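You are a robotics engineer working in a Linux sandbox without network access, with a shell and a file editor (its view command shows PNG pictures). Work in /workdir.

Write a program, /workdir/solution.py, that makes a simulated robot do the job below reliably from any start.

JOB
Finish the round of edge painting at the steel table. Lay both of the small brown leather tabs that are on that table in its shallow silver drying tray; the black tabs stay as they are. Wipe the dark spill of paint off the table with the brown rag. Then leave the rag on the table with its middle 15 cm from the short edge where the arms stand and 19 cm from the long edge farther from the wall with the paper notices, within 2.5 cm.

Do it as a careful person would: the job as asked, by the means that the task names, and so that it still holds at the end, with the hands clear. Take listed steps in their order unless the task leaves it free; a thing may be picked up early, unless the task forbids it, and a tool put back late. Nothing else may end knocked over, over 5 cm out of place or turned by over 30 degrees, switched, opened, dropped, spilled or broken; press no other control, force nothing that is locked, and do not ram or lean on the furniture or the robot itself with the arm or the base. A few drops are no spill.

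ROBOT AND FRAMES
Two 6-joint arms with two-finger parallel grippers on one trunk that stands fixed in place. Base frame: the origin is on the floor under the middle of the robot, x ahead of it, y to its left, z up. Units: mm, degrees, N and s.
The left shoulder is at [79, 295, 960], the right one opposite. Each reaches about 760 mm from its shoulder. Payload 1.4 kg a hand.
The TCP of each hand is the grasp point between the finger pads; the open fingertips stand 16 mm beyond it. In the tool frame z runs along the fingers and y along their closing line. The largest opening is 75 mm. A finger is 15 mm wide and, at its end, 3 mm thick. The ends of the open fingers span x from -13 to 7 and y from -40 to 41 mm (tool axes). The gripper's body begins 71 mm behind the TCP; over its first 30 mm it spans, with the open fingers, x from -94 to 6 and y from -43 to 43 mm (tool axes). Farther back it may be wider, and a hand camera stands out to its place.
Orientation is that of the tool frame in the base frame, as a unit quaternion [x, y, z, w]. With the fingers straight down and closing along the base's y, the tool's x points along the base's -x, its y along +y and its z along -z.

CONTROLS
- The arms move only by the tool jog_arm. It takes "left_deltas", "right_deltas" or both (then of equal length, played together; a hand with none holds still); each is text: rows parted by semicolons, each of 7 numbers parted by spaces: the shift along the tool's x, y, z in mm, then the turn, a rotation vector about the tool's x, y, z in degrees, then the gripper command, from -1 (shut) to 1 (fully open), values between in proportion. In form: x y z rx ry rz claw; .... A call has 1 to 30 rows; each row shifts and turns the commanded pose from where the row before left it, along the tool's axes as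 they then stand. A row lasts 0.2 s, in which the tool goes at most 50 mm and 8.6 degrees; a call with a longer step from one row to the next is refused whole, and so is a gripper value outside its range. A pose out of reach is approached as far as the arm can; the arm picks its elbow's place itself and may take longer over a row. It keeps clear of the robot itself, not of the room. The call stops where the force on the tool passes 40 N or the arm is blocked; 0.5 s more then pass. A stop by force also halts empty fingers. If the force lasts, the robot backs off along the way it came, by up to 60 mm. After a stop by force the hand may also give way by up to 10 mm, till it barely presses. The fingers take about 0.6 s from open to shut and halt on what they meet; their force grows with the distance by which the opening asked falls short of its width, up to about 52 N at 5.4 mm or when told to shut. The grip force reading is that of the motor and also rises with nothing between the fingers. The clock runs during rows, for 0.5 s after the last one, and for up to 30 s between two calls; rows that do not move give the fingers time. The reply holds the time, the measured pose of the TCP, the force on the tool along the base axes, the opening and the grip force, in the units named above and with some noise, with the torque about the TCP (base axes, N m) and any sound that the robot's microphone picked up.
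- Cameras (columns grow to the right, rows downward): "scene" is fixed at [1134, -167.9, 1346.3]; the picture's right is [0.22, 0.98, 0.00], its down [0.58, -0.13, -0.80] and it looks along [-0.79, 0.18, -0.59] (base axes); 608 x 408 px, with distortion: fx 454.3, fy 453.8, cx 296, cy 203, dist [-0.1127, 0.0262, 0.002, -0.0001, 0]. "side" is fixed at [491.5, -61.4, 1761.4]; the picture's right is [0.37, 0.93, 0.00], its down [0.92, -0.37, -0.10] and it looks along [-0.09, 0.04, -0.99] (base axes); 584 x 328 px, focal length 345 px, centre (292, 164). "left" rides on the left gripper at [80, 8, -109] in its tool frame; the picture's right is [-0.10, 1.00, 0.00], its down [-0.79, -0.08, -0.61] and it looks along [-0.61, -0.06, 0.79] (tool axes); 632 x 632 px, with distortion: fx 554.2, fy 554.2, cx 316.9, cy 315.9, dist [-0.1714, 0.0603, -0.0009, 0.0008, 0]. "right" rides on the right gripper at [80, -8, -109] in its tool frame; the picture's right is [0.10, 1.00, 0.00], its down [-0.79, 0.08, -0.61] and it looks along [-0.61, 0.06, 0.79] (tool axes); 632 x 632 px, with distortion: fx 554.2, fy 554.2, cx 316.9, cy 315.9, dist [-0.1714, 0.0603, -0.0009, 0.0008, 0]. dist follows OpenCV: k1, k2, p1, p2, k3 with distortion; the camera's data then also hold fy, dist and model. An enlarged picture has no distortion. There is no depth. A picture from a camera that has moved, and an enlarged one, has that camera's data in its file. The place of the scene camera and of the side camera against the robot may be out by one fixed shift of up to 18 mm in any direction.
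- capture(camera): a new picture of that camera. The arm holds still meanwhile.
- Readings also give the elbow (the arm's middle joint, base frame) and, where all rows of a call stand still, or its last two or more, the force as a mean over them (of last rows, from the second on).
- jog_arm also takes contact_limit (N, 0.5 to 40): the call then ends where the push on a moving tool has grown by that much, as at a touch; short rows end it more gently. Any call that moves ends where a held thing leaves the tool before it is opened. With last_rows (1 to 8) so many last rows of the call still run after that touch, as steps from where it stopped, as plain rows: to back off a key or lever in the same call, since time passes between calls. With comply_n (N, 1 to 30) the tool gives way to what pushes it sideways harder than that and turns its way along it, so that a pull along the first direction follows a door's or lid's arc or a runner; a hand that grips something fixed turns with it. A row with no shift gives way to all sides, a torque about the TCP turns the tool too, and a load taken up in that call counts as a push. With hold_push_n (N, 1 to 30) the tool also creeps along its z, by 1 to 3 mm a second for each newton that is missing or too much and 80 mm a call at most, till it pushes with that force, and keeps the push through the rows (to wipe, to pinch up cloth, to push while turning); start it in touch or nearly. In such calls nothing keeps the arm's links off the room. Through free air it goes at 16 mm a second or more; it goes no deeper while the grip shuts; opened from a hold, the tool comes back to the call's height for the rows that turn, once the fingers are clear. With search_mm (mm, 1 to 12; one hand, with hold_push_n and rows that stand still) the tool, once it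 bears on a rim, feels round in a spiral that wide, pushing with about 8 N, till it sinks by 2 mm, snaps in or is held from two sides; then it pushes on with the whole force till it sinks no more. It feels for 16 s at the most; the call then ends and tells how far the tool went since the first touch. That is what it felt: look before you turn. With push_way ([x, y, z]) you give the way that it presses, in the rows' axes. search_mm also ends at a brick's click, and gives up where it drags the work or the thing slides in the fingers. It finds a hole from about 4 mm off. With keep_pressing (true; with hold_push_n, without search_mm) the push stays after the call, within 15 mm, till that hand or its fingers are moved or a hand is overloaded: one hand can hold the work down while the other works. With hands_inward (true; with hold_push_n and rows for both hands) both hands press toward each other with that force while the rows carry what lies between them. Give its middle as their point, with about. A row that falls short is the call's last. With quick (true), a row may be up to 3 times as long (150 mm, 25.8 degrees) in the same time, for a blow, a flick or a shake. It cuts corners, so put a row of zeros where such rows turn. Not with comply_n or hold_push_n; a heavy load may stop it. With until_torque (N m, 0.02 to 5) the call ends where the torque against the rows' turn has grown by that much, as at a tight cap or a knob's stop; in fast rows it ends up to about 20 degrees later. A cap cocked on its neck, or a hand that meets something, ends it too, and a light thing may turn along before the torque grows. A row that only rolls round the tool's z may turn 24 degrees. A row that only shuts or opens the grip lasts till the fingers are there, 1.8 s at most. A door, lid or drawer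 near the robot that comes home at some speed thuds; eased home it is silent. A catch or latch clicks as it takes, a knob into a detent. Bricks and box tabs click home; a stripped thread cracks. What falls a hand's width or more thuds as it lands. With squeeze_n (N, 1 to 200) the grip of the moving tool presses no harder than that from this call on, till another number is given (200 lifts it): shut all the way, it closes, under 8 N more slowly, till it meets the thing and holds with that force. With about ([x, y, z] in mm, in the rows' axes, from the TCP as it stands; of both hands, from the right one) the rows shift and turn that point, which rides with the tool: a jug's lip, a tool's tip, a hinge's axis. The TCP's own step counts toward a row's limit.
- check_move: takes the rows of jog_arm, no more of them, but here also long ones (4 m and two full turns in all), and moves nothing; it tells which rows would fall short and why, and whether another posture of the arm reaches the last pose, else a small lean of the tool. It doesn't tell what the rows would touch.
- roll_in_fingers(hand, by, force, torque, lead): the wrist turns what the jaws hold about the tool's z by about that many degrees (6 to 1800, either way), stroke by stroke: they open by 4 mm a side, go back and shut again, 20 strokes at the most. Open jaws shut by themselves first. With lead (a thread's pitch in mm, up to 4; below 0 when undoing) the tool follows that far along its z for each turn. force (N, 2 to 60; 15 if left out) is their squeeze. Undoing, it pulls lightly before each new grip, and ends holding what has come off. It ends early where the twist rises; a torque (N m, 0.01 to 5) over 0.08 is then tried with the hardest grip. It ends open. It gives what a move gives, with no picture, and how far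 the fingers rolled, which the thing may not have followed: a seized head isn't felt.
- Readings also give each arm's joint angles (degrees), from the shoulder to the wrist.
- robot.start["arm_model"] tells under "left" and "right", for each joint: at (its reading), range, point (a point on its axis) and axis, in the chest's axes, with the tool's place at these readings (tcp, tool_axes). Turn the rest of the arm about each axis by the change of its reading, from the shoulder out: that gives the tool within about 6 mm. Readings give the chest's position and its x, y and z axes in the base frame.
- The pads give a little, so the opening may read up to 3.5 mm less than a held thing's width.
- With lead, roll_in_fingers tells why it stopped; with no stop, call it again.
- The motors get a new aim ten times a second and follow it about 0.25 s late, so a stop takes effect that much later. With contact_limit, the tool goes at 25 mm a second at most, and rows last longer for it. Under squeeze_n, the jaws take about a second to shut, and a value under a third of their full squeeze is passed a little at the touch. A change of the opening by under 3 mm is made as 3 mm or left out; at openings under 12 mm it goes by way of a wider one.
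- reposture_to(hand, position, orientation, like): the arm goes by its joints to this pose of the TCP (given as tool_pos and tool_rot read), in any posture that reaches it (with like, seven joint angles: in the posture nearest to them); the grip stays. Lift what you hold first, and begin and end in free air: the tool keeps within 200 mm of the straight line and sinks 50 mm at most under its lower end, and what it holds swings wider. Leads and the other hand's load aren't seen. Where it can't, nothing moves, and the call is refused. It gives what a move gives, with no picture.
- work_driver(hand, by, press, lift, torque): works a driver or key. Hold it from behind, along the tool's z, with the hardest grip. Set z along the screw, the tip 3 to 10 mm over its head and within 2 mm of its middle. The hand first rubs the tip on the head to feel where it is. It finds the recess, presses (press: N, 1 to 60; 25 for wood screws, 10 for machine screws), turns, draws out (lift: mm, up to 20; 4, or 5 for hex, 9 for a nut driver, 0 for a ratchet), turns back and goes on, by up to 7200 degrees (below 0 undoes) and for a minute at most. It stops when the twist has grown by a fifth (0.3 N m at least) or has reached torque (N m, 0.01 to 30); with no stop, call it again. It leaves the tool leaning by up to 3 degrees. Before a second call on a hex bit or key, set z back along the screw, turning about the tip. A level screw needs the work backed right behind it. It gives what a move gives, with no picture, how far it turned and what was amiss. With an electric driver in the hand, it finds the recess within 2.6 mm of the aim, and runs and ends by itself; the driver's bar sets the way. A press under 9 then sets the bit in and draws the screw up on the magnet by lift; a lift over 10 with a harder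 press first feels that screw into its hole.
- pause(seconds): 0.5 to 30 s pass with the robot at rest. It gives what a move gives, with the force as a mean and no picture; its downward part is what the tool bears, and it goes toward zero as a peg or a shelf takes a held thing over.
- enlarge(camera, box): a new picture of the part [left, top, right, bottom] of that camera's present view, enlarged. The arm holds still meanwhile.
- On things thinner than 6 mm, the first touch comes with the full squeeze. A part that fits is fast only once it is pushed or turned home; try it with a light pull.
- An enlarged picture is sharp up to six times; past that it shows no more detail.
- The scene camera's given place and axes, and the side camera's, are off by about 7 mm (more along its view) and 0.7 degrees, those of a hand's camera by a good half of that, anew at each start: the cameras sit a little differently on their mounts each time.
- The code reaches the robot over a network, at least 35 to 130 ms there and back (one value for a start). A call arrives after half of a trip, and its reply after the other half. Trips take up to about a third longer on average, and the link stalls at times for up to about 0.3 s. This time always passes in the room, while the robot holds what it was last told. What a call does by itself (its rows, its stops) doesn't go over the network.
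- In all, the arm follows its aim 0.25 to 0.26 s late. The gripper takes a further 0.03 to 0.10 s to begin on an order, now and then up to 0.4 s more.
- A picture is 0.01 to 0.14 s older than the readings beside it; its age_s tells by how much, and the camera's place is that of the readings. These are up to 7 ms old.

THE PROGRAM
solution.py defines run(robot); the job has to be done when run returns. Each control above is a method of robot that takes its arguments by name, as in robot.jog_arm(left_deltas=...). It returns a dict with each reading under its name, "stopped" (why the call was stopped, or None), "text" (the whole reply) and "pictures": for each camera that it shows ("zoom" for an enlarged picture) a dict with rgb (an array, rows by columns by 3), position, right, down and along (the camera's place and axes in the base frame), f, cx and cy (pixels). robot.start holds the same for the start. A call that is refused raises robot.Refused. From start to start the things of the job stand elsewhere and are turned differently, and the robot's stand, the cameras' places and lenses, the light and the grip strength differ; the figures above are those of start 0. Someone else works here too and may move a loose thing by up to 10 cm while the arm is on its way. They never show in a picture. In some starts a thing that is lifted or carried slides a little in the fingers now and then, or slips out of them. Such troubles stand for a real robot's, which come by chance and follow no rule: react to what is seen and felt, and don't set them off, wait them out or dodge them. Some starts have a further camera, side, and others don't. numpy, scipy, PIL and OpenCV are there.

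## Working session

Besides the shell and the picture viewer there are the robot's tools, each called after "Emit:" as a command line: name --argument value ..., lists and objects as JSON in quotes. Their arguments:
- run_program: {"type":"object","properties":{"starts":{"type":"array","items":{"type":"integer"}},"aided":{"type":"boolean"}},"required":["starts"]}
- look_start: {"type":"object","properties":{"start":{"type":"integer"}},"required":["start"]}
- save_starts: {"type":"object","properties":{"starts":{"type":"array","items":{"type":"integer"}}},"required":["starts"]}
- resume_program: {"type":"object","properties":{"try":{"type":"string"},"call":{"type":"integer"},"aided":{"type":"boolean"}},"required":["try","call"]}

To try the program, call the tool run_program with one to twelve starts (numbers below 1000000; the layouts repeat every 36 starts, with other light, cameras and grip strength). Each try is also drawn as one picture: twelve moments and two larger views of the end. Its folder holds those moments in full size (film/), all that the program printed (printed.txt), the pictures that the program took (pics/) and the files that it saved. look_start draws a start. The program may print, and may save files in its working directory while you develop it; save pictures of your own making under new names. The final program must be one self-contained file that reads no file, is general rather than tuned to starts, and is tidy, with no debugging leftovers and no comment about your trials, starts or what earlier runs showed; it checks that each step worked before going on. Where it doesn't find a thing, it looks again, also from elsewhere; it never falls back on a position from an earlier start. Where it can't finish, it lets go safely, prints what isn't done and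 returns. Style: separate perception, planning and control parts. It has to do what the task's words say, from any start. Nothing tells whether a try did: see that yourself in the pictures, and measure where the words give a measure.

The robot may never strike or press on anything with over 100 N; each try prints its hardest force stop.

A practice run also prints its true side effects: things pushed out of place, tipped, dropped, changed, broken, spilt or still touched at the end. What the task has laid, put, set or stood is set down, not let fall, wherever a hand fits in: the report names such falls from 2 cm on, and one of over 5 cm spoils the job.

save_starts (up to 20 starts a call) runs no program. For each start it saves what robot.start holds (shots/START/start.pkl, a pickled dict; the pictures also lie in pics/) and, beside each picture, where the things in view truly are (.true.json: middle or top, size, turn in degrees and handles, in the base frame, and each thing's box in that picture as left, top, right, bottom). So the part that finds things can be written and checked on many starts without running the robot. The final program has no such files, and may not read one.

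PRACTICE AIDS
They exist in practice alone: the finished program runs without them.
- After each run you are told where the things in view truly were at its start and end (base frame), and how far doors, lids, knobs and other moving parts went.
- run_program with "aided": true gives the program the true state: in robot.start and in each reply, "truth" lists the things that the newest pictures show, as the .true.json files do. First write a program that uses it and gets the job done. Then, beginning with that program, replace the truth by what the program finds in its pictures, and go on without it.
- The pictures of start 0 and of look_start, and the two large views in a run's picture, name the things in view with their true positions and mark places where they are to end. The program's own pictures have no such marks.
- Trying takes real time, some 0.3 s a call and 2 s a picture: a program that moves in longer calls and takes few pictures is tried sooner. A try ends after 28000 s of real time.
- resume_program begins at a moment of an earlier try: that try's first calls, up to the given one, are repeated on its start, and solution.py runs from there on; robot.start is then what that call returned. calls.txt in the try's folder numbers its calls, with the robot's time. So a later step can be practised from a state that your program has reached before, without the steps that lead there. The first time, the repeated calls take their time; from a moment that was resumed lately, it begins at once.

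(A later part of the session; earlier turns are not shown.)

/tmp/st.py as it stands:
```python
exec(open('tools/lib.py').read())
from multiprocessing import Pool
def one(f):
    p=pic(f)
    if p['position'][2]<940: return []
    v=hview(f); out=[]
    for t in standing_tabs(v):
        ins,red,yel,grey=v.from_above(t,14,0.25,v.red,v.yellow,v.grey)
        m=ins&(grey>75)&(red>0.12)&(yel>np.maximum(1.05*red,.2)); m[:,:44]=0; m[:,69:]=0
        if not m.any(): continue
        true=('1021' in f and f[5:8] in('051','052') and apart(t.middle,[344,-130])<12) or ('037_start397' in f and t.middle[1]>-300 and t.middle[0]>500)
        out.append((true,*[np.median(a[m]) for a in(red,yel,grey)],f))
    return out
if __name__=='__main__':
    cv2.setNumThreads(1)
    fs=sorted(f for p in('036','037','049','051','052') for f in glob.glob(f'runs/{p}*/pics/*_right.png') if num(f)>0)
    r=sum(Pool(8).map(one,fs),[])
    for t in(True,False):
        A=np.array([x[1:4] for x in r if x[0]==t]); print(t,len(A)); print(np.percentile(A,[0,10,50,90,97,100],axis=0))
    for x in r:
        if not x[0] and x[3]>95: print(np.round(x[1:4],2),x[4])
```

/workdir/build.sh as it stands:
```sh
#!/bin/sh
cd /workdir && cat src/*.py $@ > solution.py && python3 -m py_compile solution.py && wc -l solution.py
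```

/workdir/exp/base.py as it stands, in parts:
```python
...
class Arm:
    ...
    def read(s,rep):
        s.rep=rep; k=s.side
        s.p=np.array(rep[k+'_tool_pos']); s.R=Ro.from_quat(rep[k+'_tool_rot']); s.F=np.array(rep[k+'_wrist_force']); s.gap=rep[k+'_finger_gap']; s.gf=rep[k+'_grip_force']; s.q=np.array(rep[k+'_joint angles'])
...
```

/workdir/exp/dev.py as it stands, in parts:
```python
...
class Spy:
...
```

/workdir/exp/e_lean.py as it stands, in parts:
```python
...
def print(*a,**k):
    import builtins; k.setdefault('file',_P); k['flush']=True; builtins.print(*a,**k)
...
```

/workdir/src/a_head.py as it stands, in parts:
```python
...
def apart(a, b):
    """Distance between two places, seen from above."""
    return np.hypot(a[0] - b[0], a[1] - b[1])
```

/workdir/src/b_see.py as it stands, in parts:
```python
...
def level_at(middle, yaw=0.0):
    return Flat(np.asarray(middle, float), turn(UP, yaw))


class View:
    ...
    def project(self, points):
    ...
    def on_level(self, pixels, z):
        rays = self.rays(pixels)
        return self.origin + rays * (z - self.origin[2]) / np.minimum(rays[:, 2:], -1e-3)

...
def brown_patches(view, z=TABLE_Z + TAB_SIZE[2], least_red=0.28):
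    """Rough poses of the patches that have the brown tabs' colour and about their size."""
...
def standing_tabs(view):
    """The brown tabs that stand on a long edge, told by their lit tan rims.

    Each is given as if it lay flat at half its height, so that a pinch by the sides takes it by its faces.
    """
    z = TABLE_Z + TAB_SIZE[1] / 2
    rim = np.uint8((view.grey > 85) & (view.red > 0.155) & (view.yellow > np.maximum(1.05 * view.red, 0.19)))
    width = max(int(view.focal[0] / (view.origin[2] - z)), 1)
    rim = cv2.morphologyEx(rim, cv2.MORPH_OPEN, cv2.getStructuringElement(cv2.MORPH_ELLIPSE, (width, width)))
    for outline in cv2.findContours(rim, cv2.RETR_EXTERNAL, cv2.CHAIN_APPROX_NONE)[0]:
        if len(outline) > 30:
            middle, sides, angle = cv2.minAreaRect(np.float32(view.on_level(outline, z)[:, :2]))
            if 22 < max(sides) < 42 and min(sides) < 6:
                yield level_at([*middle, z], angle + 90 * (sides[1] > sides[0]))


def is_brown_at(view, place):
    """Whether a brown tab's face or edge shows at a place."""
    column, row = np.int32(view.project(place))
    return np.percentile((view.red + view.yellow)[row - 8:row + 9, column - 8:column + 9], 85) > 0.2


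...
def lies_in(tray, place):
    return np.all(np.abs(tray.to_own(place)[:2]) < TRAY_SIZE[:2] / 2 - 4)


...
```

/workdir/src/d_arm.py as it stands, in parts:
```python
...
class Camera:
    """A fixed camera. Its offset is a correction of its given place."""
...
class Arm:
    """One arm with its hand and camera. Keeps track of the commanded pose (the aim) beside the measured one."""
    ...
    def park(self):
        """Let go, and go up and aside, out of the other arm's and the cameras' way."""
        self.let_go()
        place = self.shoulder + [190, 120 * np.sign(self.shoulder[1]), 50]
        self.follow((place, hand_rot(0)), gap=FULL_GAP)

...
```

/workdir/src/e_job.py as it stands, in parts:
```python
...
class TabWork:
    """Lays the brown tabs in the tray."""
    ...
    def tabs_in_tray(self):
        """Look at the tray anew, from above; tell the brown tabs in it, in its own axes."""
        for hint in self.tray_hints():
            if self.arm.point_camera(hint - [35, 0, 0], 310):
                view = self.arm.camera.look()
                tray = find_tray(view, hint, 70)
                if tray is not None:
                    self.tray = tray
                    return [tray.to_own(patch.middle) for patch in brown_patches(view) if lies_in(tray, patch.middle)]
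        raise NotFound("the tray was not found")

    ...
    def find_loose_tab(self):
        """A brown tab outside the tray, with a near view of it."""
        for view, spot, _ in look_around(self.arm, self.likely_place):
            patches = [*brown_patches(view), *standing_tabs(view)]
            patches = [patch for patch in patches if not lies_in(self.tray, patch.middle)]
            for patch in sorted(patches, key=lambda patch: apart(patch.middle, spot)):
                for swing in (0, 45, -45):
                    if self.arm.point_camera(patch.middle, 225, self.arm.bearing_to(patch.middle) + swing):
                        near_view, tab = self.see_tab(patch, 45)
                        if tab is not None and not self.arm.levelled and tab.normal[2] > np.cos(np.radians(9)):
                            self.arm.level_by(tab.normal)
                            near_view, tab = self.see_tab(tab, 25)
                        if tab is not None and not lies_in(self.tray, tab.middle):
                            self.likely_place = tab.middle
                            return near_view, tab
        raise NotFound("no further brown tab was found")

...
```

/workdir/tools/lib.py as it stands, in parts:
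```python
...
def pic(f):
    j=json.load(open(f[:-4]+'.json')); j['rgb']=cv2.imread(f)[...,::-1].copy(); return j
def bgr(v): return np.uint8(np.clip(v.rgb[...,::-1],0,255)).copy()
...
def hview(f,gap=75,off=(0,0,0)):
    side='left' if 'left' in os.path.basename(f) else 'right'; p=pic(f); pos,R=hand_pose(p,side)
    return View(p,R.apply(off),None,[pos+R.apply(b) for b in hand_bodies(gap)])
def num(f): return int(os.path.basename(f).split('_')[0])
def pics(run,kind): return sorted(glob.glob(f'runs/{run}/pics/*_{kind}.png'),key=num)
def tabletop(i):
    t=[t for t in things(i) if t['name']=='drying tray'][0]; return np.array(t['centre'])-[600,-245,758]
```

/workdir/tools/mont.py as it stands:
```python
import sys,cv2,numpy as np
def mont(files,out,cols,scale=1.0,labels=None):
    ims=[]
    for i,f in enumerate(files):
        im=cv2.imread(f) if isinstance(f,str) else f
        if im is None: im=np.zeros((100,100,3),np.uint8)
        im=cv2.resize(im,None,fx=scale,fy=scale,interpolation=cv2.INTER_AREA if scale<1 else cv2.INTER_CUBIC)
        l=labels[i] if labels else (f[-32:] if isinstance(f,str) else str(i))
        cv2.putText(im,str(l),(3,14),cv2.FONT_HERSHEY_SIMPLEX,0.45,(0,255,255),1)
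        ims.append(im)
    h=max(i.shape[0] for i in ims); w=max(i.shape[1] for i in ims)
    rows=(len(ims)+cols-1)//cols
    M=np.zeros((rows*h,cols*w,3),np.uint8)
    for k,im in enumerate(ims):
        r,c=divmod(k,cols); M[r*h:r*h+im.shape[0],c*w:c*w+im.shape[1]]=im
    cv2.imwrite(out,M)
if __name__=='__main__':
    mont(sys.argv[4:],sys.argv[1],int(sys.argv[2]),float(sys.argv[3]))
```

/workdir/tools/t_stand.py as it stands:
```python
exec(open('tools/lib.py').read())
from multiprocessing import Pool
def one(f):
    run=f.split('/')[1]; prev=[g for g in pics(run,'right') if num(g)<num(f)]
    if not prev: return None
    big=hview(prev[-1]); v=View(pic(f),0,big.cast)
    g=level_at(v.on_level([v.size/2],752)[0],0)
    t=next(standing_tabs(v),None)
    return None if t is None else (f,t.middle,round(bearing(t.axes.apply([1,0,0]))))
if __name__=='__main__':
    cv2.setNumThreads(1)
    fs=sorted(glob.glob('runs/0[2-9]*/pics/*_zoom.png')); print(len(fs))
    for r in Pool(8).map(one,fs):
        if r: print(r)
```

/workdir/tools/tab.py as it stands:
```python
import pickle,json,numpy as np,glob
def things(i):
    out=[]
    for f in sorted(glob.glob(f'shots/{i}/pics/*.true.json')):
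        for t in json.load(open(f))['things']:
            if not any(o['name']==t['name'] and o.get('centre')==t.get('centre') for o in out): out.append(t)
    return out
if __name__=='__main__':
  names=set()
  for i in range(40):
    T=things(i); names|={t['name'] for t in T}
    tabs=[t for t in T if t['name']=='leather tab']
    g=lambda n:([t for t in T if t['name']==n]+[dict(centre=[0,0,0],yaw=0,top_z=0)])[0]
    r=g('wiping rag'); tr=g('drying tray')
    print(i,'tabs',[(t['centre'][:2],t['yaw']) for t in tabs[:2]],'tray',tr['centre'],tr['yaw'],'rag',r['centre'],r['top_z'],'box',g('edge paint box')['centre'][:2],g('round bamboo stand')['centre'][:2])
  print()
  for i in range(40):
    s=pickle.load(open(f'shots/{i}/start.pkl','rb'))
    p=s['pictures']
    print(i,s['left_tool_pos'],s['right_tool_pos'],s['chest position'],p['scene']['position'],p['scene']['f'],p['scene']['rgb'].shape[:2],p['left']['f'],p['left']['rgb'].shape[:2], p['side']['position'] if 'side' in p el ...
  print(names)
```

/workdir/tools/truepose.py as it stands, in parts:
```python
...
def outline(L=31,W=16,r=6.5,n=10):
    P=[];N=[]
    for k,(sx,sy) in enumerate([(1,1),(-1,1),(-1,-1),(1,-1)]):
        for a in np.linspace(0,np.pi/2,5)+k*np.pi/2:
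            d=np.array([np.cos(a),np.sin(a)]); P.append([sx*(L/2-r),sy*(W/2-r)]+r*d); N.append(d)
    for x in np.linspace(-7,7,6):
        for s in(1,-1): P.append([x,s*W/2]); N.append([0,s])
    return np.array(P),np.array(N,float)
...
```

Emit:
resume_program --try "051_start1021" --call 190

```text
start 1021: the program ran to its end; ended at 450 s after 292 calls; force stops 0; side effects: none; picture: runs/053_start1021/film.png
truly, at the start (base frame, mm): leather tab middle [342.0, -135.0, 751.0], turned -90.0 degrees; drying tray middle [550.0, -295.0, 758.0], turned 0.0 degrees; leather tab middle [372.0, -65.0, 751.0], turned -90.0 degrees; wiping rag middle [386.0, 93.0, 760.0], its own corners [[307.0, 137.0, 759.0], [312.0, 41.0, 762.0], [460.0, 20.0, 757.0], [452.0, 113.0, 760.0]], 39% lying open; steel table top [880.0, 30.0, 750.0], turned -90.0 degrees; pink paint box flap middle [314.0, -202.0, 807.0], turned to -0.0 degrees (shut 0.0, open 115.0); leather tab middle [449.0, 26.0, 751.0], turned -45.0 degrees; leather tab middle [290.0, -118.0, 751.0], turned -58.0 degrees; leather tab middle [274.0, -43.0, 751.0], turned -88.0 degrees; leather tab middle [296.0, -36.0, 751.0], turned -66.0 degrees; leather tab middle [320.0, -47.0, 751.0], turned -68.0 degrees; leather tab middle [389.0, -23.0, 751.0], turned -40.0 degrees; edge paint box middle [310.0, -244.0, 788.0], turned -95.0 degrees; leather tab middle [432.0, -20.0, 754.0], turned 33.0 degrees; leather tab middle [420.0, -25.0, 752.0], turned 75.0 degrees; leather tab middle [469.0, -8.0, 758.0], turned 1.0 degrees
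truly, at the end (base frame, mm): leather tab middle [565.0, -293.0, 753.0], turned -89.0 degrees; drying tray middle [550.0, -295.0, 758.0], turned 0.0 degrees; leather tab middle [505.0, -287.0, 753.0], turned -178.0 degrees; wiping rag middle [402.0, 217.0, 760.0], its own corners [[327.0, 264.0, 759.0], [327.0, 163.0, 761.0], [473.0, 145.0, 764.0], [468.0, 237.0, 759.0]], 40% lying open; steel table top [880.0, 30.0, 750.0], turned -90.0 degrees; pink box roller middle [308.0, -274.0, 794.0], turned to 0.0 degrees (shut 0.0, open 360.0); edge paint box middle [310.0, -244.0, 788.0], turned -95.0 degrees; pink paint box flap middle [314.0, -202.0, 807.0], turned to -0.0 degrees (shut 0.0, open 115.0); round bamboo stand middle [324.0, -249.0, 759.0], turned -90.0 degrees; leather tab middle [393.0, -188.0, 755.0], turned -30.0 degrees; leather tab middle [410.0, -194.0, 761.0], turned 11.0 degrees; leather tab middle [420.0, -203.0, 753.0], turned 18.0 degrees; leather tab middle [434.0, -214.0, 753.0], turned -29.0 degrees; leather tab middle [372.0, -171.0, 753.0], turned -53.0 degrees; leather tab middle [423.0, -196.0, 759.0], turned -12.0 degrees; leather tab middle [418.0, -185.0, 757.0], turned -88.0 degrees
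truly, parts that move: pink paint box flap turns from 0 (shut) to 115 (open) degrees: -0 at the start, -0 to -0 on the way, -0 at the end; pink box roller turns from 0 (shut) to 360 (open) degrees: 0 at the start, 0 to 0 on the way, 0 at the end
Tabs: the tab is not to be seen where it was.
Done.
t 449.5 calls 292
```

```bash
cd /workdir; grep -v drift_between runs/053_start1021/trace.txt | sed -n 1,70p | cut -c1-150
```

```text
[  0    0.0] let_go None left tip [250.6 418.8 951.3] lag [0. 0. 0.] gap 75.0 lean 0
[  2  178.7] let_go None right tip [ 330.8 -137.5  838.9] lag [-0.8  1.  -0.2] gap 74.9 lean 6
[  3  178.7] find_tray -> Flat([ 573. -299.  766.] yaw 0 tilt [0. 0.])
[  6  185.1] travel True right tip [ 488.4 -298.7  931.7] lag [-1.3  0.2  6.6] gap 74.9 lean 7
[  9  186.2] find_tray -> Flat([ 554. -297.  766.] yaw -3 tilt [0. 0.])
[  9  186.2] tabs_in_tray [array([-45.5,   7.7, -14. ])] box (array([ 358. , -236.9,  750. ]), 16455)
[ 11  188.3] travel True right tip [ 510.6 -296.1  823.9] lag [1.4 1.1 7.8] gap 53.0 lean 19
[ 14  189.5] measure_camera_offset -> [-5.1 -2.1  0.6]
[ 17  193.7] travel True right tip [348.8 -26.3 942.9] lag [-3.2 -0.1 11. ] gap 74.9 lean 2
[ 22  196.2] travel True right tip [348.9 -26.3 942.9] lag [-3.1 -0.1 11. ] gap 74.9 lean 2
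[ 27  199.3] travel True right tip [ 344.9 -155.6  936.8] lag [-0.4  1.8  4.9] gap 74.9 lean 0
[ 32  202.2] travel True right tip [ 352.2 -122.3  854.4] lag [ 0.3  4.3 12.1] gap 74.9 lean 2
[ 36  203.4] see_tab Flat([ 348.5 -125.8  758. ] yaw 87 tilt [0. 0.])
[ 40  204.8] see_tab Flat([ 348.4 -125.8  758. ] yaw 87 tilt [0. 0.])
[ 43  207.6] travel True right tip [ 467.9 -296.2  931.6] lag [-2.9  1.1  6.5] gap 74.9 lean 7
[ 46  208.8] find_tray -> Flat([ 551.  -298.1  766. ] yaw 0 tilt [0. 0.])
[ 46  208.8] tabs_in_tray [array([-37. ,   8.5, -14. ])] box (array([ 358. , -236.9,  750. ]), 16455)
[ 48  211.7] travel True right tip [ 316.4 -143.8  943.2] lag [1.1 1.9 3.3] gap 74.9 lean 1
[ 49  211.7] find_tray -> Flat([ 573.  -298.1  766. ] yaw 0 tilt [0. 0.])
[ 50  211.7] find_tray -> Flat([ 555.  -304.1  766. ] yaw 0 tilt [0. 0.])
[ 52  213.9] travel True right tip [ 328.7 -242.8  964.7] lag [-1.9 -0.3  2.7] gap 74.9 lean 1
[ 55  215.1] survey (array([ 333.7, -221.3,  750. ]), 10466)
[ 56  215.1] choose_pinch Pinch(yaw 0 spot [0. 0.] gap 22.0 m -0.2 lean 0)
[ 61  219.7] see_tab Flat([ 344.2 -124.8  758. ] yaw 87 tilt [0. 0.])
[ 62  222.2] set_gap None right tip [ 349.2 -121.6  813.1] lag [ 0.6  3.8 10.1] gap 21.8 lean 2
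[ 70  231.7] sink_to False right tip [ 344.1 -124.5  767.7] lag [0.5 7.4 9.7] gap 21.8 lean 2
[ 73  232.9] see_tab None
[ 73  232.9] reach_round TROUBLE the tab is not to be seen where it was
[ 73  232.9] pick_up TROUBLE the tab is not to be seen where it was
[ 75  235.5] let_go None right tip [ 329.9 -135.9  839.8] lag [-2.6  2.8  0.8] gap 21.8 lean 1
[ 78  238.8] travel True right tip [ 464.9 -295.2  929.6] lag [-2.9  2.9  4.5] gap 75.0 lean 7
[ 81  240.0] find_tray -> Flat([ 552.  -297.1  766. ] yaw 0 tilt [0. 0.])
[ 81  240.0] tabs_in_tray [array([-38. ,   6.9, -14. ])] box (array([ 333.7, -221.3,  750. ]), 10466)
[ 83  242.8] travel True right tip [ 314.1 -143.9  933.9] lag [-1.1  1.8  2. ] gap 75.0 lean 1
[ 88  245.7] travel True right tip [ 347.9 -123.3  844.8] lag [-2.2  3.6  8.5] gap 75.0 lean 1
[ 92  246.9] see_tab Flat([ 348.4 -126.6  758. ] yaw 87 tilt [0. 0.])
[ 94  249.3] travel True right tip [ 304.2 -227.   963.1] lag [-2.5  1.9  1.1] gap 75.0 lean 1
[ 97  250.7] survey (array([ 326.5, -221.5,  750. ]), 12338)
[ 98  250.7] choose_pinch Pinch(yaw 270 spot [ 0. -0.] gap 37.0 m -2.1 lean -6)
[103  254.2] see_tab Flat([ 346.6 -127.7  758. ] yaw 88 tilt [0. 0.])
[104  256.8] set_gap None right tip [ 348.3 -123.6  810.8] lag [1.3 2.7 7.6] gap 35.4 lean 5
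[112  266.1] sink_to False right tip [ 344.9 -127.2  768.1] lag [0.9 6.5 9. ] gap 35.4 lean 5
[116  267.2] see_tab Flat([ 347.4 -128.7  758. ] yaw 89 tilt [0. 0.])
[116  267.2] is_over True [-1.3  1.   9.9] Pinch(yaw 270 spot [ 0. -0.] gap 37.0 m -1.5 lean -6)
[125  276.2] sink_to False right tip [ 346.  -128.7  753.7] lag [2.2 5.6 8.1] gap 35.4 lean 5
[125  276.2] reach_round tip [ 346.  -128.7  753.7] lag [2.2 5.6 8.1] gap 35.4 lean 5
[126  278.4] set_gap None right tip [ 344.9 -128.6  753.3] lag [1.1 5.7 7.7] gap 30.9 lean 5
[127  280.1] set_gap None right tip [ 344.8 -129.1  753.3] lag [1.  5.2 7.7] gap 30.2 lean 6
[131  283.4] is_brown_at -> True
[131  283.4] pick_up tip [ 341.5 -127.1  793.7] lag [-2.9  2.2 -0.3] gap 30.2 lean 7
[139  286.9] carry_over tip [ 578.3 -294.2  797.6] lag [0.9 2.7 9.5] gap 30.2 lean 13
[140  286.9] find_tray -> None
[141  286.9] find_tray -> None
[150  298.5] sink_to False right tip [ 577.7 -293.9  765.3] lag [ 1.9  4.2 11.7] gap 30.2 lean 13
[151  300.3] set_gap None right tip [ 577.  -293.9  763. ] lag [1.3 4.3 9.4] gap 30.9 lean 13
[156  305.1] sink_to True right tip [ 578.3 -293.9  757.4] lag [ 3.7  5.1 16.3] gap 30.9 lean 13
[157  307.5] set_gap None right tip [ 577.9 -293.5  758.4] lag [ 3.4  5.5 17.3] gap 41.0 lean 13
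[159  310.4] let_go None right tip [ 562.2 -293.9  837. ] lag [ 0.3  5.1 -2.4] gap 41.0 lean 12
[159  310.4] let_go None right tip [ 562.2 -293.9  837. ] lag [ 0.3  5.1 -2.4] gap 41.0 lean 12
[162  312.3] travel True right tip [ 466.7 -293.7  925.8] lag [-1.7  3.5  0.7] gap 74.9 lean 6
[165  313.5] find_tray -> Flat([ 551.  -298.1  766. ] yaw 0 tilt [0. 0.])
[165  313.5] tabs_in_tray [array([ 25.5,   0.8, -14. ]), array([-36.5,   8.8, -14. ])] box (array([ 326.5, -221.5,  750. ]), 12338)
[165  313.5] let_go None right tip [ 466.8 -293.6  925.9] lag [-1.6  3.6  0.8] gap 74.9 lean 6
[167  316.2] find_rag -> Rag([390.5  82.9 762. ] 17756 True)
[169  319.1] travel True left tip [349.2 198.9 935.8] lag [-4.7  3.2  3.9] gap 75.0 lean 1
[175  321.5] measure_camera_offset -> [-3.7 -1.4  7.3]
[175  321.5] find_spill -> Spill([386.7 208.2 750. ] ev 1.00)
[177  323.4] travel True left tip [358.1 271.9 907.4] lag [-0.5 -1.2  3.4] gap 75.0 lean 1
[180  324.5] find_spill -> Spill([382.9 203.3 750. ] ev 1.00)
[180  324.5] let_go None left tip [358.  271.9 907.4] lag [-0.6 -1.2  3.4] gap 75.0 lean 1
```

```bash
cd /workdir; ls runs/053_start1021/pics | grep png | head -40 | tr '\n' ' '; python3 - <<'EOF'
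exec(open('tools/lib.py').read())
R='053_start1021'
zs=pics(R,'zoom'); rs=pics(R,'right')
f=[r for r in rs if num(r)>num(zs[2])][1]
print(f)
v=hview(f,gap=22)
rim=np.uint8((view:=v).grey>85)&(view.red>0.155)&(view.yellow>np.maximum(1.05*view.red,0.19))
im=bgr(v); cv2.imwrite('view/a.png',np.hstack([cv2.imread(zs[2]),im,cv2.cvtColor(rim*255,cv2.COLOR_GRAY2BGR)]))
for x,y in((290,230),(290,260),(290,290)): print(v.grey[y,270:320:3].round(),v.red[y,270:320:3],v.yellow[y,270:320:3])
EOF
```

```text
221_scene.png 225_right.png 227_right.png 231_right.png 233_right.png 237_right.png 239_right.png 242_right.png 244_right.png 248_right.png 250_right.png 253_right.png 255_right.png 256_zoom.png 257_right.png 259_right.png 260_zoom.png 264_right.png 266_right.png 270_scene.png 271_side.png 274_right.png 276_right.png 279_right.png 281_right.png 282_zoom.png 293_right.png 295_right.png 302_right.png 304_right.png 307_right.png 309_right.png 312_right.png 314_right.png 315_zoom.png 319_right.png 321_right.png 324_right.png 326_right.png 327_zoom.png runs/053_start1021/pics/295_right.png
[29. 43. 49. 60. 58. 60. 62. 62. 61. 59. 61. 62. 60. 60. 56. 54. 46.] [ 0.02  0.01  0.02  0.   -0.    0.01 -0.01 -0.01 -0.01 -0.01  0.01  0.01  0.02  0.02  0.01  0.02  0.07] [-0.    0.02  0.02 -0.01 -0.01 -0.01 -0.01 -0.02 -0.   -0.01 -0.01 -0.02 -0.01 -0.01 -0.01  0.01  0.01]
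[38. 38. 42. 36. 68. 67. 70. 68. 68. 73. 73. 72. 71. 72. 76. 76. 74.] [ 0.06  0.06  0.06  0.04  0.   -0.01 -0.01 -0.    0.   -0.    0.01  0.   -0.    0.01 -0.01 -0.01  0.01] [ 0.04  0.04  0.04  0.01 -0.02 -0.02 -0.02 -0.02 -0.03 -0.02 -0.03 -0.04 -0.04 -0.03 -0.03 -0.02 -0.02]
[ 43.  43.  78. 185. 189. 182. 186. 187. 185. 185. 183. 181. 177. 167. 167. 161. 155.] [ 0.08  0.05  0.02 -0.   -0.01 -0.01 -0.01 -0.01 -0.01 -0.01 -0.01 -0.01 -0.   -0.   -0.   -0.01 -0.01] [ 0.02  0.01  0.   -0.02 -0.03 -0.03 -0.02 -0.03 -0.03 -0.03 -0.03 -0.03 -0.03 -0.03 -0.03 -0.03 -0.03]
```

View /workdir/view/a.png

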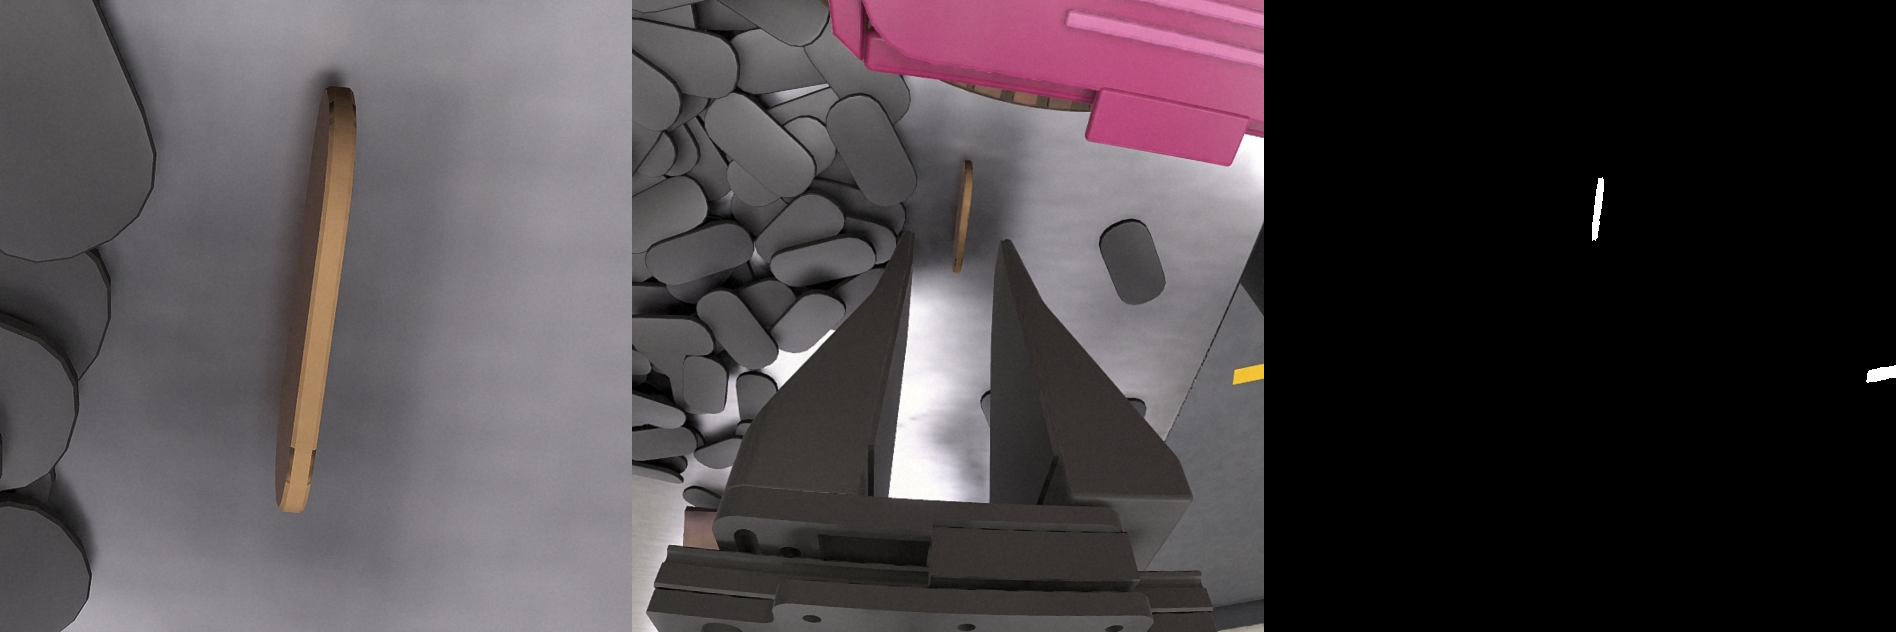

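```bash
cd /workdir; python3 - <<'EOF'
def sub(f,a,b):
    s=open(f).read(); assert s.count(a)==1,(f,a); open(f,'w').write(s.replace(a,b))
sub('src/b_see.py','(view.grey > 85) & (view.red > 0.155)','(view.red > 0.155)')
sub('src/b_see.py','''        if len(outline) > 30:
            middle, sides''','''        if len(outline) > 30 and np.percentile(view.grey[outline[:, 0, 1], outline[:, 0, 0]], 70) > 80:
            middle, sides''')
s=open('src/b_see.py').read()
s=s.replace('''        if len(outline) > 30 and np.percentile(view.grey[outline[:, 0, 1], outline[:, 0, 0]], 70) > 80:
            middle, sides, angle = cv2.minAreaRect(np.float32(view.on_level(outline, z)[:, :2]))
            if 22 < max(sides) < 42 and min(sides) < 6:
                yield level_at([*middle, z], angle + 90 * (sides[1] > sides[0]))
''','''        middle, sides, angle = cv2.minAreaRect(np.float32(view.on_level(outline, z)[:, :2]))
        if 22 < max(sides) < 42 and min(sides) < 7:
            inside = cv2.drawContours(np.zeros_like(rim), [outline], 0, 1, -1) > 0
            if np.percentile(view.grey[inside], 70) > 85:
                yield level_at([*middle, z], angle + 90 * (sides[1] > sides[0]))
''')
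open('src/b_see.py','w').write(s)
EOF
python3 tools/t_stand.py | awk -F/ '{print $2}' | sort | uniq -c; python3 /tmp/st.py; python3 - <<'EOF'
exec(open('/workdir/tools/lib.py').read())
import time
T=np.array([344,-130,758.])
for R,lo,hi in(('053_start1021',230,345),):
  fs=[f for f in pics(R,'right') if lo<=num(f)<=hi][1::2]
  for f in fs:
    v=hview(f,gap=22); c=v.project(T)
    if not(20<c[0]<612 and 20<c[1]<612): continue
    t0=time.time(); print(f,[p.middle for p in standing_tabs(v)],round(time.time()-t0,2))
EOF
```

```text
      1 
      1 021_start1
      2 023_start1
      3 027_start1
      1 027_start10
      7 027_start5
     16 027_start7
      2 030_start10
     13 032_start12
      3 035_start12
      1 036_start29
      6 051_start1021
      1 051_start2040
      6 053_start1021
True 50
[[  0.19   0.21  91.63]
 [  0.19   0.22 121.85]
 [  0.2    0.25 134.89]
 [  0.21   0.28 160.59]
 [  0.21   0.28 165.42]
 [  0.21   0.28 172.09]]
False 5
[[  0.15   0.2   80.32]
 [  0.16   0.2   81.16]
 [  0.16   0.21  88.99]
 [  0.16   0.22 116.57]
 [  0.16   0.22 121.47]
 [  0.16   0.22 123.57]]
[  0.16   0.2  123.57] runs/037_start101/pics/033_right.png
[  0.16   0.2  106.09] runs/049_start1013/pics/495_right.png
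runs/053_start1021/pics/250_right.png [array([ 347.1 , -126.68,  758.  ])] 0.0
runs/053_start1021/pics/255_right.png [array([ 343.21, -126.52,  758.  ])] 0.0
runs/053_start1021/pics/259_right.png [array([ 343.24, -126.75,  758.  ])] 0.0
runs/053_start1021/pics/276_right.png [array([ 349.86, -129.35,  758.  ])] 0.0
runs/053_start1021/pics/281_right.png [array([ 341.95, -131.36,  758.  ])] 0.0
runs/053_start1021/pics/295_right.png [array([ 341.21, -132.56,  758.  ])] 0.0
runs/053_start1021/pics/309_right.png [array([ 346.26, -126.58,  758.  ])] 0.0
runs/053_start1021/pics/314_right.png [array([ 343.11, -127.55,  758.  ])] 0.0
runs/053_start1021/pics/321_right.png [] 0.0
runs/053_start1021/pics/326_right.png [array([ 342.5 , -126.35,  758.  ])] 0.0
runs/053_start1021/pics/340_right.png [array([ 342.8 , -128.36,  758.  ])] 0.0
```

```bash
cd /workdir; cat > exp/e_tabs_only.py <<'EOF'


def run(robot):
    robot = Spy(robot)
    left, right = Arm(robot, "left"), Arm(robot, "right")
    tabs = TabWork(right, [Camera(robot, "scene"), Camera(robot, "side")])
    try:
        left.park()
        tabs.run()
        right.park()
    except Trouble as e:
        print("NOT DONE", e)
EOF
./build.sh exp/dev.py exp/e_tabs_only.py; grep -n "TROUBLE\|let_go" runs/027_start7/trace.txt | head; grep -n "TROUBLE\|let_go" runs/032_start12/trace.txt | head -5;  grep -n "TROUBLE\|let_go" runs/035_start12/trace.txt | head
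```

```text
1374 solution.py
29:[ 60   54.7] let_go None right tip [ 485.6 -144.6  831.5] lag [-2.3 -0.9 -7.8] gap 0.0 lean 12
51:[112  101.7] set_gap TROUBLE the right arm was stopped in row 6 (right hand): the held thing left the tool; the commanded pose is now the measured one
52:[112  101.7] pick_up TROUBLE the right arm was stopped in row 6 (right hand): the held thing left the tool; the commanded pose is now the measured one
56:[120  113.5] let_go None right tip [454.1 -94.2 833.7] lag [-0.7  2.7 -5.3] gap 25.4 lean 0
79:[187  179.7] let_go None right tip [ 548.1 -192.1  827.9] lag [ -0.    0.9 -11.4] gap 24.8 lean 11
94:[220  202.6] choose_pinch TROUBLE a brown tab lies where the hand does not get at it
95:[220  202.6] pick_up TROUBLE a brown tab lies where the hand does not get at it
96:[220  202.6] let_go None right tip [ 356.4 -143.4  955.1] lag [ 2.4  1.2 -6.9] gap 75.0 lean 1
106:[240  216.5] choose_pinch TROUBLE a brown tab lies where the hand does not get at it
107:[240  216.5] pick_up TROUBLE a brown tab lies where the hand does not get at it
35:[ 80   67.7] let_go None right tip [ 511.5 -169.1  832. ] lag [-1.8 -0.3 -7.6] gap 0.0 lean 15
44:[115   76.5] choose_pinch TROUBLE a brown tab lies where the hand does not get at it
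45:[115   76.5] pick_up TROUBLE a brown tab lies where the hand does not get at it
46:[115   76.5] let_go None right tip [ 389.3 -232.2  959.4] lag [ 2.1  1.4 -2.6] gap 75.0 lean 0
55:[150   86.6] choose_pinch TROUBLE a brown tab lies where the hand does not get at it
28:[ 84  114.5] choose_pinch TROUBLE a brown tab stood too steeply to be taken
29:[ 84  114.5] pick_up TROUBLE a brown tab stood too steeply to be taken
31:[ 87  118.8] let_go None right tip [ 503.5 -160.5  825.6] lag [ -0.2   2.8 -13.7] gap 0.0 lean 11
45:[143  147.4] choose_pinch TROUBLE a brown tab stood too steeply to be taken
46:[143  147.4] pick_up TROUBLE a brown tab stood too steeply to be taken
48:[146  151.5] let_go None right tip [ 493.7 -182.   826.1] lag [ -0.8   2.2 -13. ] gap 0.0 lean 5
79:[223  210.4] let_go None right tip [ 591.5 -288.8  821.9] lag [ -2.1   2.2 -17.8] gap 25.2 lean 17
```

Emit:
resume_program --try "051_start1021" --call 190

```text
start 1021: the program ran to its end; ended at 285 s after 130 calls; force stops 0; side effects: none; picture: runs/054_start1021/film.png
truly, at the start (base frame, mm): leather tab middle [342.0, -135.0, 751.0], turned -90.0 degrees; drying tray middle [550.0, -295.0, 758.0], turned 0.0 degrees; leather tab middle [372.0, -65.0, 751.0], turned -90.0 degrees; wiping rag middle [386.0, 93.0, 760.0], its own corners [[307.0, 137.0, 759.0], [312.0, 41.0, 762.0], [460.0, 20.0, 757.0], [452.0, 113.0, 760.0]], 39% lying open; steel table top [880.0, 30.0, 750.0], turned -90.0 degrees; pink paint box flap middle [314.0, -202.0, 807.0], turned to -0.0 degrees (shut 0.0, open 115.0); leather tab middle [449.0, 26.0, 751.0], turned -45.0 degrees; leather tab middle [290.0, -118.0, 751.0], turned -58.0 degrees; leather tab middle [274.0, -43.0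, 751.0], turned -88.0 degrees; leather tab middle [296.0, -36.0, 751.0], turned -66.0 degrees; leather tab middle [320.0, -47.0, 751.0], turned -68.0 degrees; leather tab middle [389.0, -23.0, 751.0], turned -40.0 degrees; edge paint box middle [310.0, -244.0, 788.0], turned -95.0 degrees; leather tab middle [432.0, -20.0, 754.0], turned 33.0 degrees; leather tab middle [420.0, -25.0, 752.0], turned 75.0 degrees; leather tab middle [469.0, -8.0, 758.0], turned 1.0 degrees
truly, at the end (base frame, mm): leather tab middle [553.0, -293.0, 753.0], turned -88.0 degrees; drying tray middle [551.0, -295.0, 758.0], turned 0.0 degrees; leather tab middle [506.0, -287.0, 753.0], turned -178.0 degrees; wiping rag middle [386.0, 93.0, 760.0], its own corners [[307.0, 137.0, 759.0], [312.0, 41.0, 762.0], [460.0, 20.0, 757.0], [452.0, 113.0, 760.0]], 39% lying open; steel table top [880.0, 30.0, 750.0], turned -90.0 degrees; pink box roller middle [308.0, -274.0, 794.0], turned to 0.0 degrees (shut 0.0, open 360.0); edge paint box middle [310.0, -244.0, 788.0], turned -95.0 degrees; pink paint box flap middle [314.0, -202.0, 807.0], turned to -0.0 degrees (shut 0.0, open 115.0); round bamboo stand middle [324.0, -249.0, 759.0], turned -90.0 degrees; leather tab middle [393.0, -188.0, 755.0], turned -30.0 degrees; leather tab middle [410.0, -194.0, 761.0], turned 11.0 degrees; leather tab middle [420.0, -203.0, 753.0], turned 18.0 degrees; leather tab middle [434.0, -214.0, 753.0], turned -29.0 degrees; leather tab middle [372.0, -171.0, 753.0], turned -53.0 degrees; leather tab middle [423.0, -196.0, 759.0], turned -12.0 degrees; leather tab middle [418.0, -185.0, 757.0], turned -88.0 degrees
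truly, parts that move: pink paint box flap turns from 0 (shut) to 115 (open) degrees: -0 at the start, -0 to -0 on the way, -0 at the end; pink box roller turns from 0 (shut) to 360 (open) degrees: 0 at the start, 0 to 0 on the way, 0 at the end
```

```bash
cd /workdir; grep -v drift_between runs/054_start1021/trace.txt | sed -n 20,70p | cut -c1-150
```

```text
[ 50  211.8] find_tray -> Flat([ 555.  -304.1  766. ] yaw 0 tilt [0. 0.])
[ 52  214.0] travel True right tip [ 327.5 -242.5  962.9] lag [-3.   0.1  0.9] gap 74.9 lean 1
[ 55  215.2] survey (array([ 332.7, -220.8,  750. ]), 10726)
[ 56  215.2] choose_pinch Pinch(yaw 270 spot [ 0. -0.] gap 37.0 m 0.9 lean -6)
[ 61  218.8] see_tab Flat([ 346.9 -129.2  758. ] yaw 87 tilt [0. 0.])
[ 62  221.4] set_gap None right tip [ 348.3 -122.7  811.7] lag [1.3 3.6 8.5] gap 36.9 lean 5
[ 70  230.7] sink_to False right tip [ 346.  -128.7  769.6] lag [ 1.8  5.9 10.7] gap 36.9 lean 5
[ 74  231.9] see_tab Flat([ 347.  -130.4  758. ] yaw 86 tilt [0. 0.])
[ 74  231.9] is_over False [ 0.1  1.3 11.4] Pinch(yaw 270 spot [ 0. -0.] gap 37.0 m 1.5 lean -6)
[ 76  234.3] sink_to False right tip [ 345.2 -129.7  764.3] lag [1.5 7.  9.9] gap 36.9 lean 5
[ 80  235.5] see_tab Flat([ 347.  -130.5  758. ] yaw 86 tilt [0. 0.])
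[ 80  235.5] is_over True [-0.5  0.4  6.1] Pinch(yaw 270 spot [ 0. -0.] gap 37.0 m 1.5 lean -6)
[ 87  242.6] sink_to False right tip [ 346.1 -130.2  753.4] lag [2.3 7.5 9.5] gap 36.9 lean 5
[ 87  242.6] reach_round tip [ 346.1 -130.2  753.4] lag [2.3 7.5 9.5] gap 36.9 lean 5
[ 88  244.7] set_gap None right tip [ 345.  -131.2  750.9] lag [1.2 6.4 7. ] gap 30.9 lean 5
[ 89  246.5] set_gap None right tip [ 345.1 -131.1  751. ] lag [1.3 6.5 7.1] gap 30.2 lean 5
[ 93  249.8] is_brown_at -> True
[ 93  249.8] pick_up tip [ 343.  -129.9  794.1] lag [-1.8  1.4  0.1] gap 30.2 lean 7
[101  253.3] carry_over tip [ 566.5 -294.7  798.6] lag [ 0.2  3.3 10.5] gap 30.2 lean 13
[102  253.3] find_tray -> None
[103  253.3] find_tray -> None
[113  266.0] sink_to False right tip [ 567.  -294.4  763.7] lag [ 3.2  4.5 12.6] gap 30.2 lean 13
[114  267.7] set_gap None right tip [ 566.4 -293.3  761.7] lag [ 2.7  5.5 10.6] gap 30.9 lean 13
[120  273.5] sink_to True right tip [ 566.  -293.6  754.7] lag [ 0.   4.4 18.6] gap 30.9 lean 13
[121  276.3] set_gap None right tip [ 566.2 -293.2  755.9] lag [ 0.2  4.8 19.8] gap 41.0 lean 13
[123  279.2] let_go None right tip [ 551.2 -294.3  836.3] lag [-2.   3.8 -3. ] gap 41.0 lean 11
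[123  279.2] let_go None right tip [ 551.2 -294.3  836.3] lag [-2.   3.8 -3. ] gap 41.0 lean 11
[126  281.1] travel True right tip [ 468.3 -296.5  925.8] lag [0.7 1.6 0.7] gap 74.9 lean 6
[129  282.2] find_tray -> Flat([ 552.  -299.1  766. ] yaw 0 tilt [0. 0.])
[129  282.2] tabs_in_tray [array([ 11.5,   2.1, -14. ]), array([-37. ,   9.6, -14. ])] box (array([ 332.7, -220.8,  750. ]), 10726)
[129  282.2] let_go None right tip [ 468.3 -296.5  925.8] lag [0.7 1.6 0.7] gap 74.9 lean 6
```

```bash
cd /workdir; python3 - <<'EOF'
def sub(f,a,b):
    s=open(f).read(); assert s.count(a)==1,(f,a); open(f,'w').write(s.replace(a,b))
sub('src/b_see.py','''def is_brown_at(''','''def tab_patches(view):
    """Rough poses of all that may be a brown tab, lying or standing."""
    lying = list(brown_patches(view))
    return lying + [tab for tab in standing_tabs(view) if all(apart(tab.middle, other.middle) > 14 for other in lying)]


def is_brown_at(''')
sub('src/e_job.py','''            patches = [*brown_patches(view), *standing_tabs(view)]
            patches = [patch for patch in patches if not lies_in(self.tray, patch.middle)]
''','''            patches = [patch for patch in tab_patches(view) if not lies_in(self.tray, patch.middle)]
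''')
sub('src/e_job.py','for patch in brown_patches(view) if lies_in(tray','for patch in tab_patches(view) if lies_in(tray')
EOF
cat > /tmp/tt.py <<'EOF'
exec(open('tools/lib.py').read())
from multiprocessing import Pool
def one(f):
    p=pic(f)
    if p['position'][2]<1000: return None
    v=hview(f); s=int(f.split('start')[1].split('/')[0])%36
    tray=level_at(np.array([600,-245,766])+tabletop(s))
    n=len(list(brown_patches(v)))
    ex=[t for t in tab_patches(v)[n:]]
    return [(f,t.middle,lies_in(tray,t.middle)) for t in ex]
if __name__=='__main__':
    cv2.setNumThreads(1)
    fs=sorted(f for p in('030','031','036','037','049','051') for f in glob.glob(f'runs/{p}*/pics/*_right.png') if num(f)>0)
    r=[x for x in Pool(8).map(one,fs) if x is not None]; print(len(r))
    for x in sum(r,[]):
        if '051_start1021' not in x[0]: print(x)
EOF
python3 /tmp/tt.py; awk 'length>120{print FILENAME": "FNR}' src/*.py; ./build.sh exp/dev.py
```

```text
974
('runs/031_start19/pics/017_right.png', array([535.42, 121.79, 758.  ]), np.False_)
('runs/037_start101/pics/033_right.png', array([443.94,  59.59, 758.  ]), np.False_)
('runs/037_start397/pics/103_right.png', array([ 584.81, -244.49,  758.  ]), np.True_)
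('runs/037_start397/pics/107_right.png', array([ 584.14, -250.56,  758.  ]), np.True_)
('runs/037_start397/pics/119_right.png', array([ 588.74, -247.37,  758.  ]), np.True_)
1367 solution.py
```

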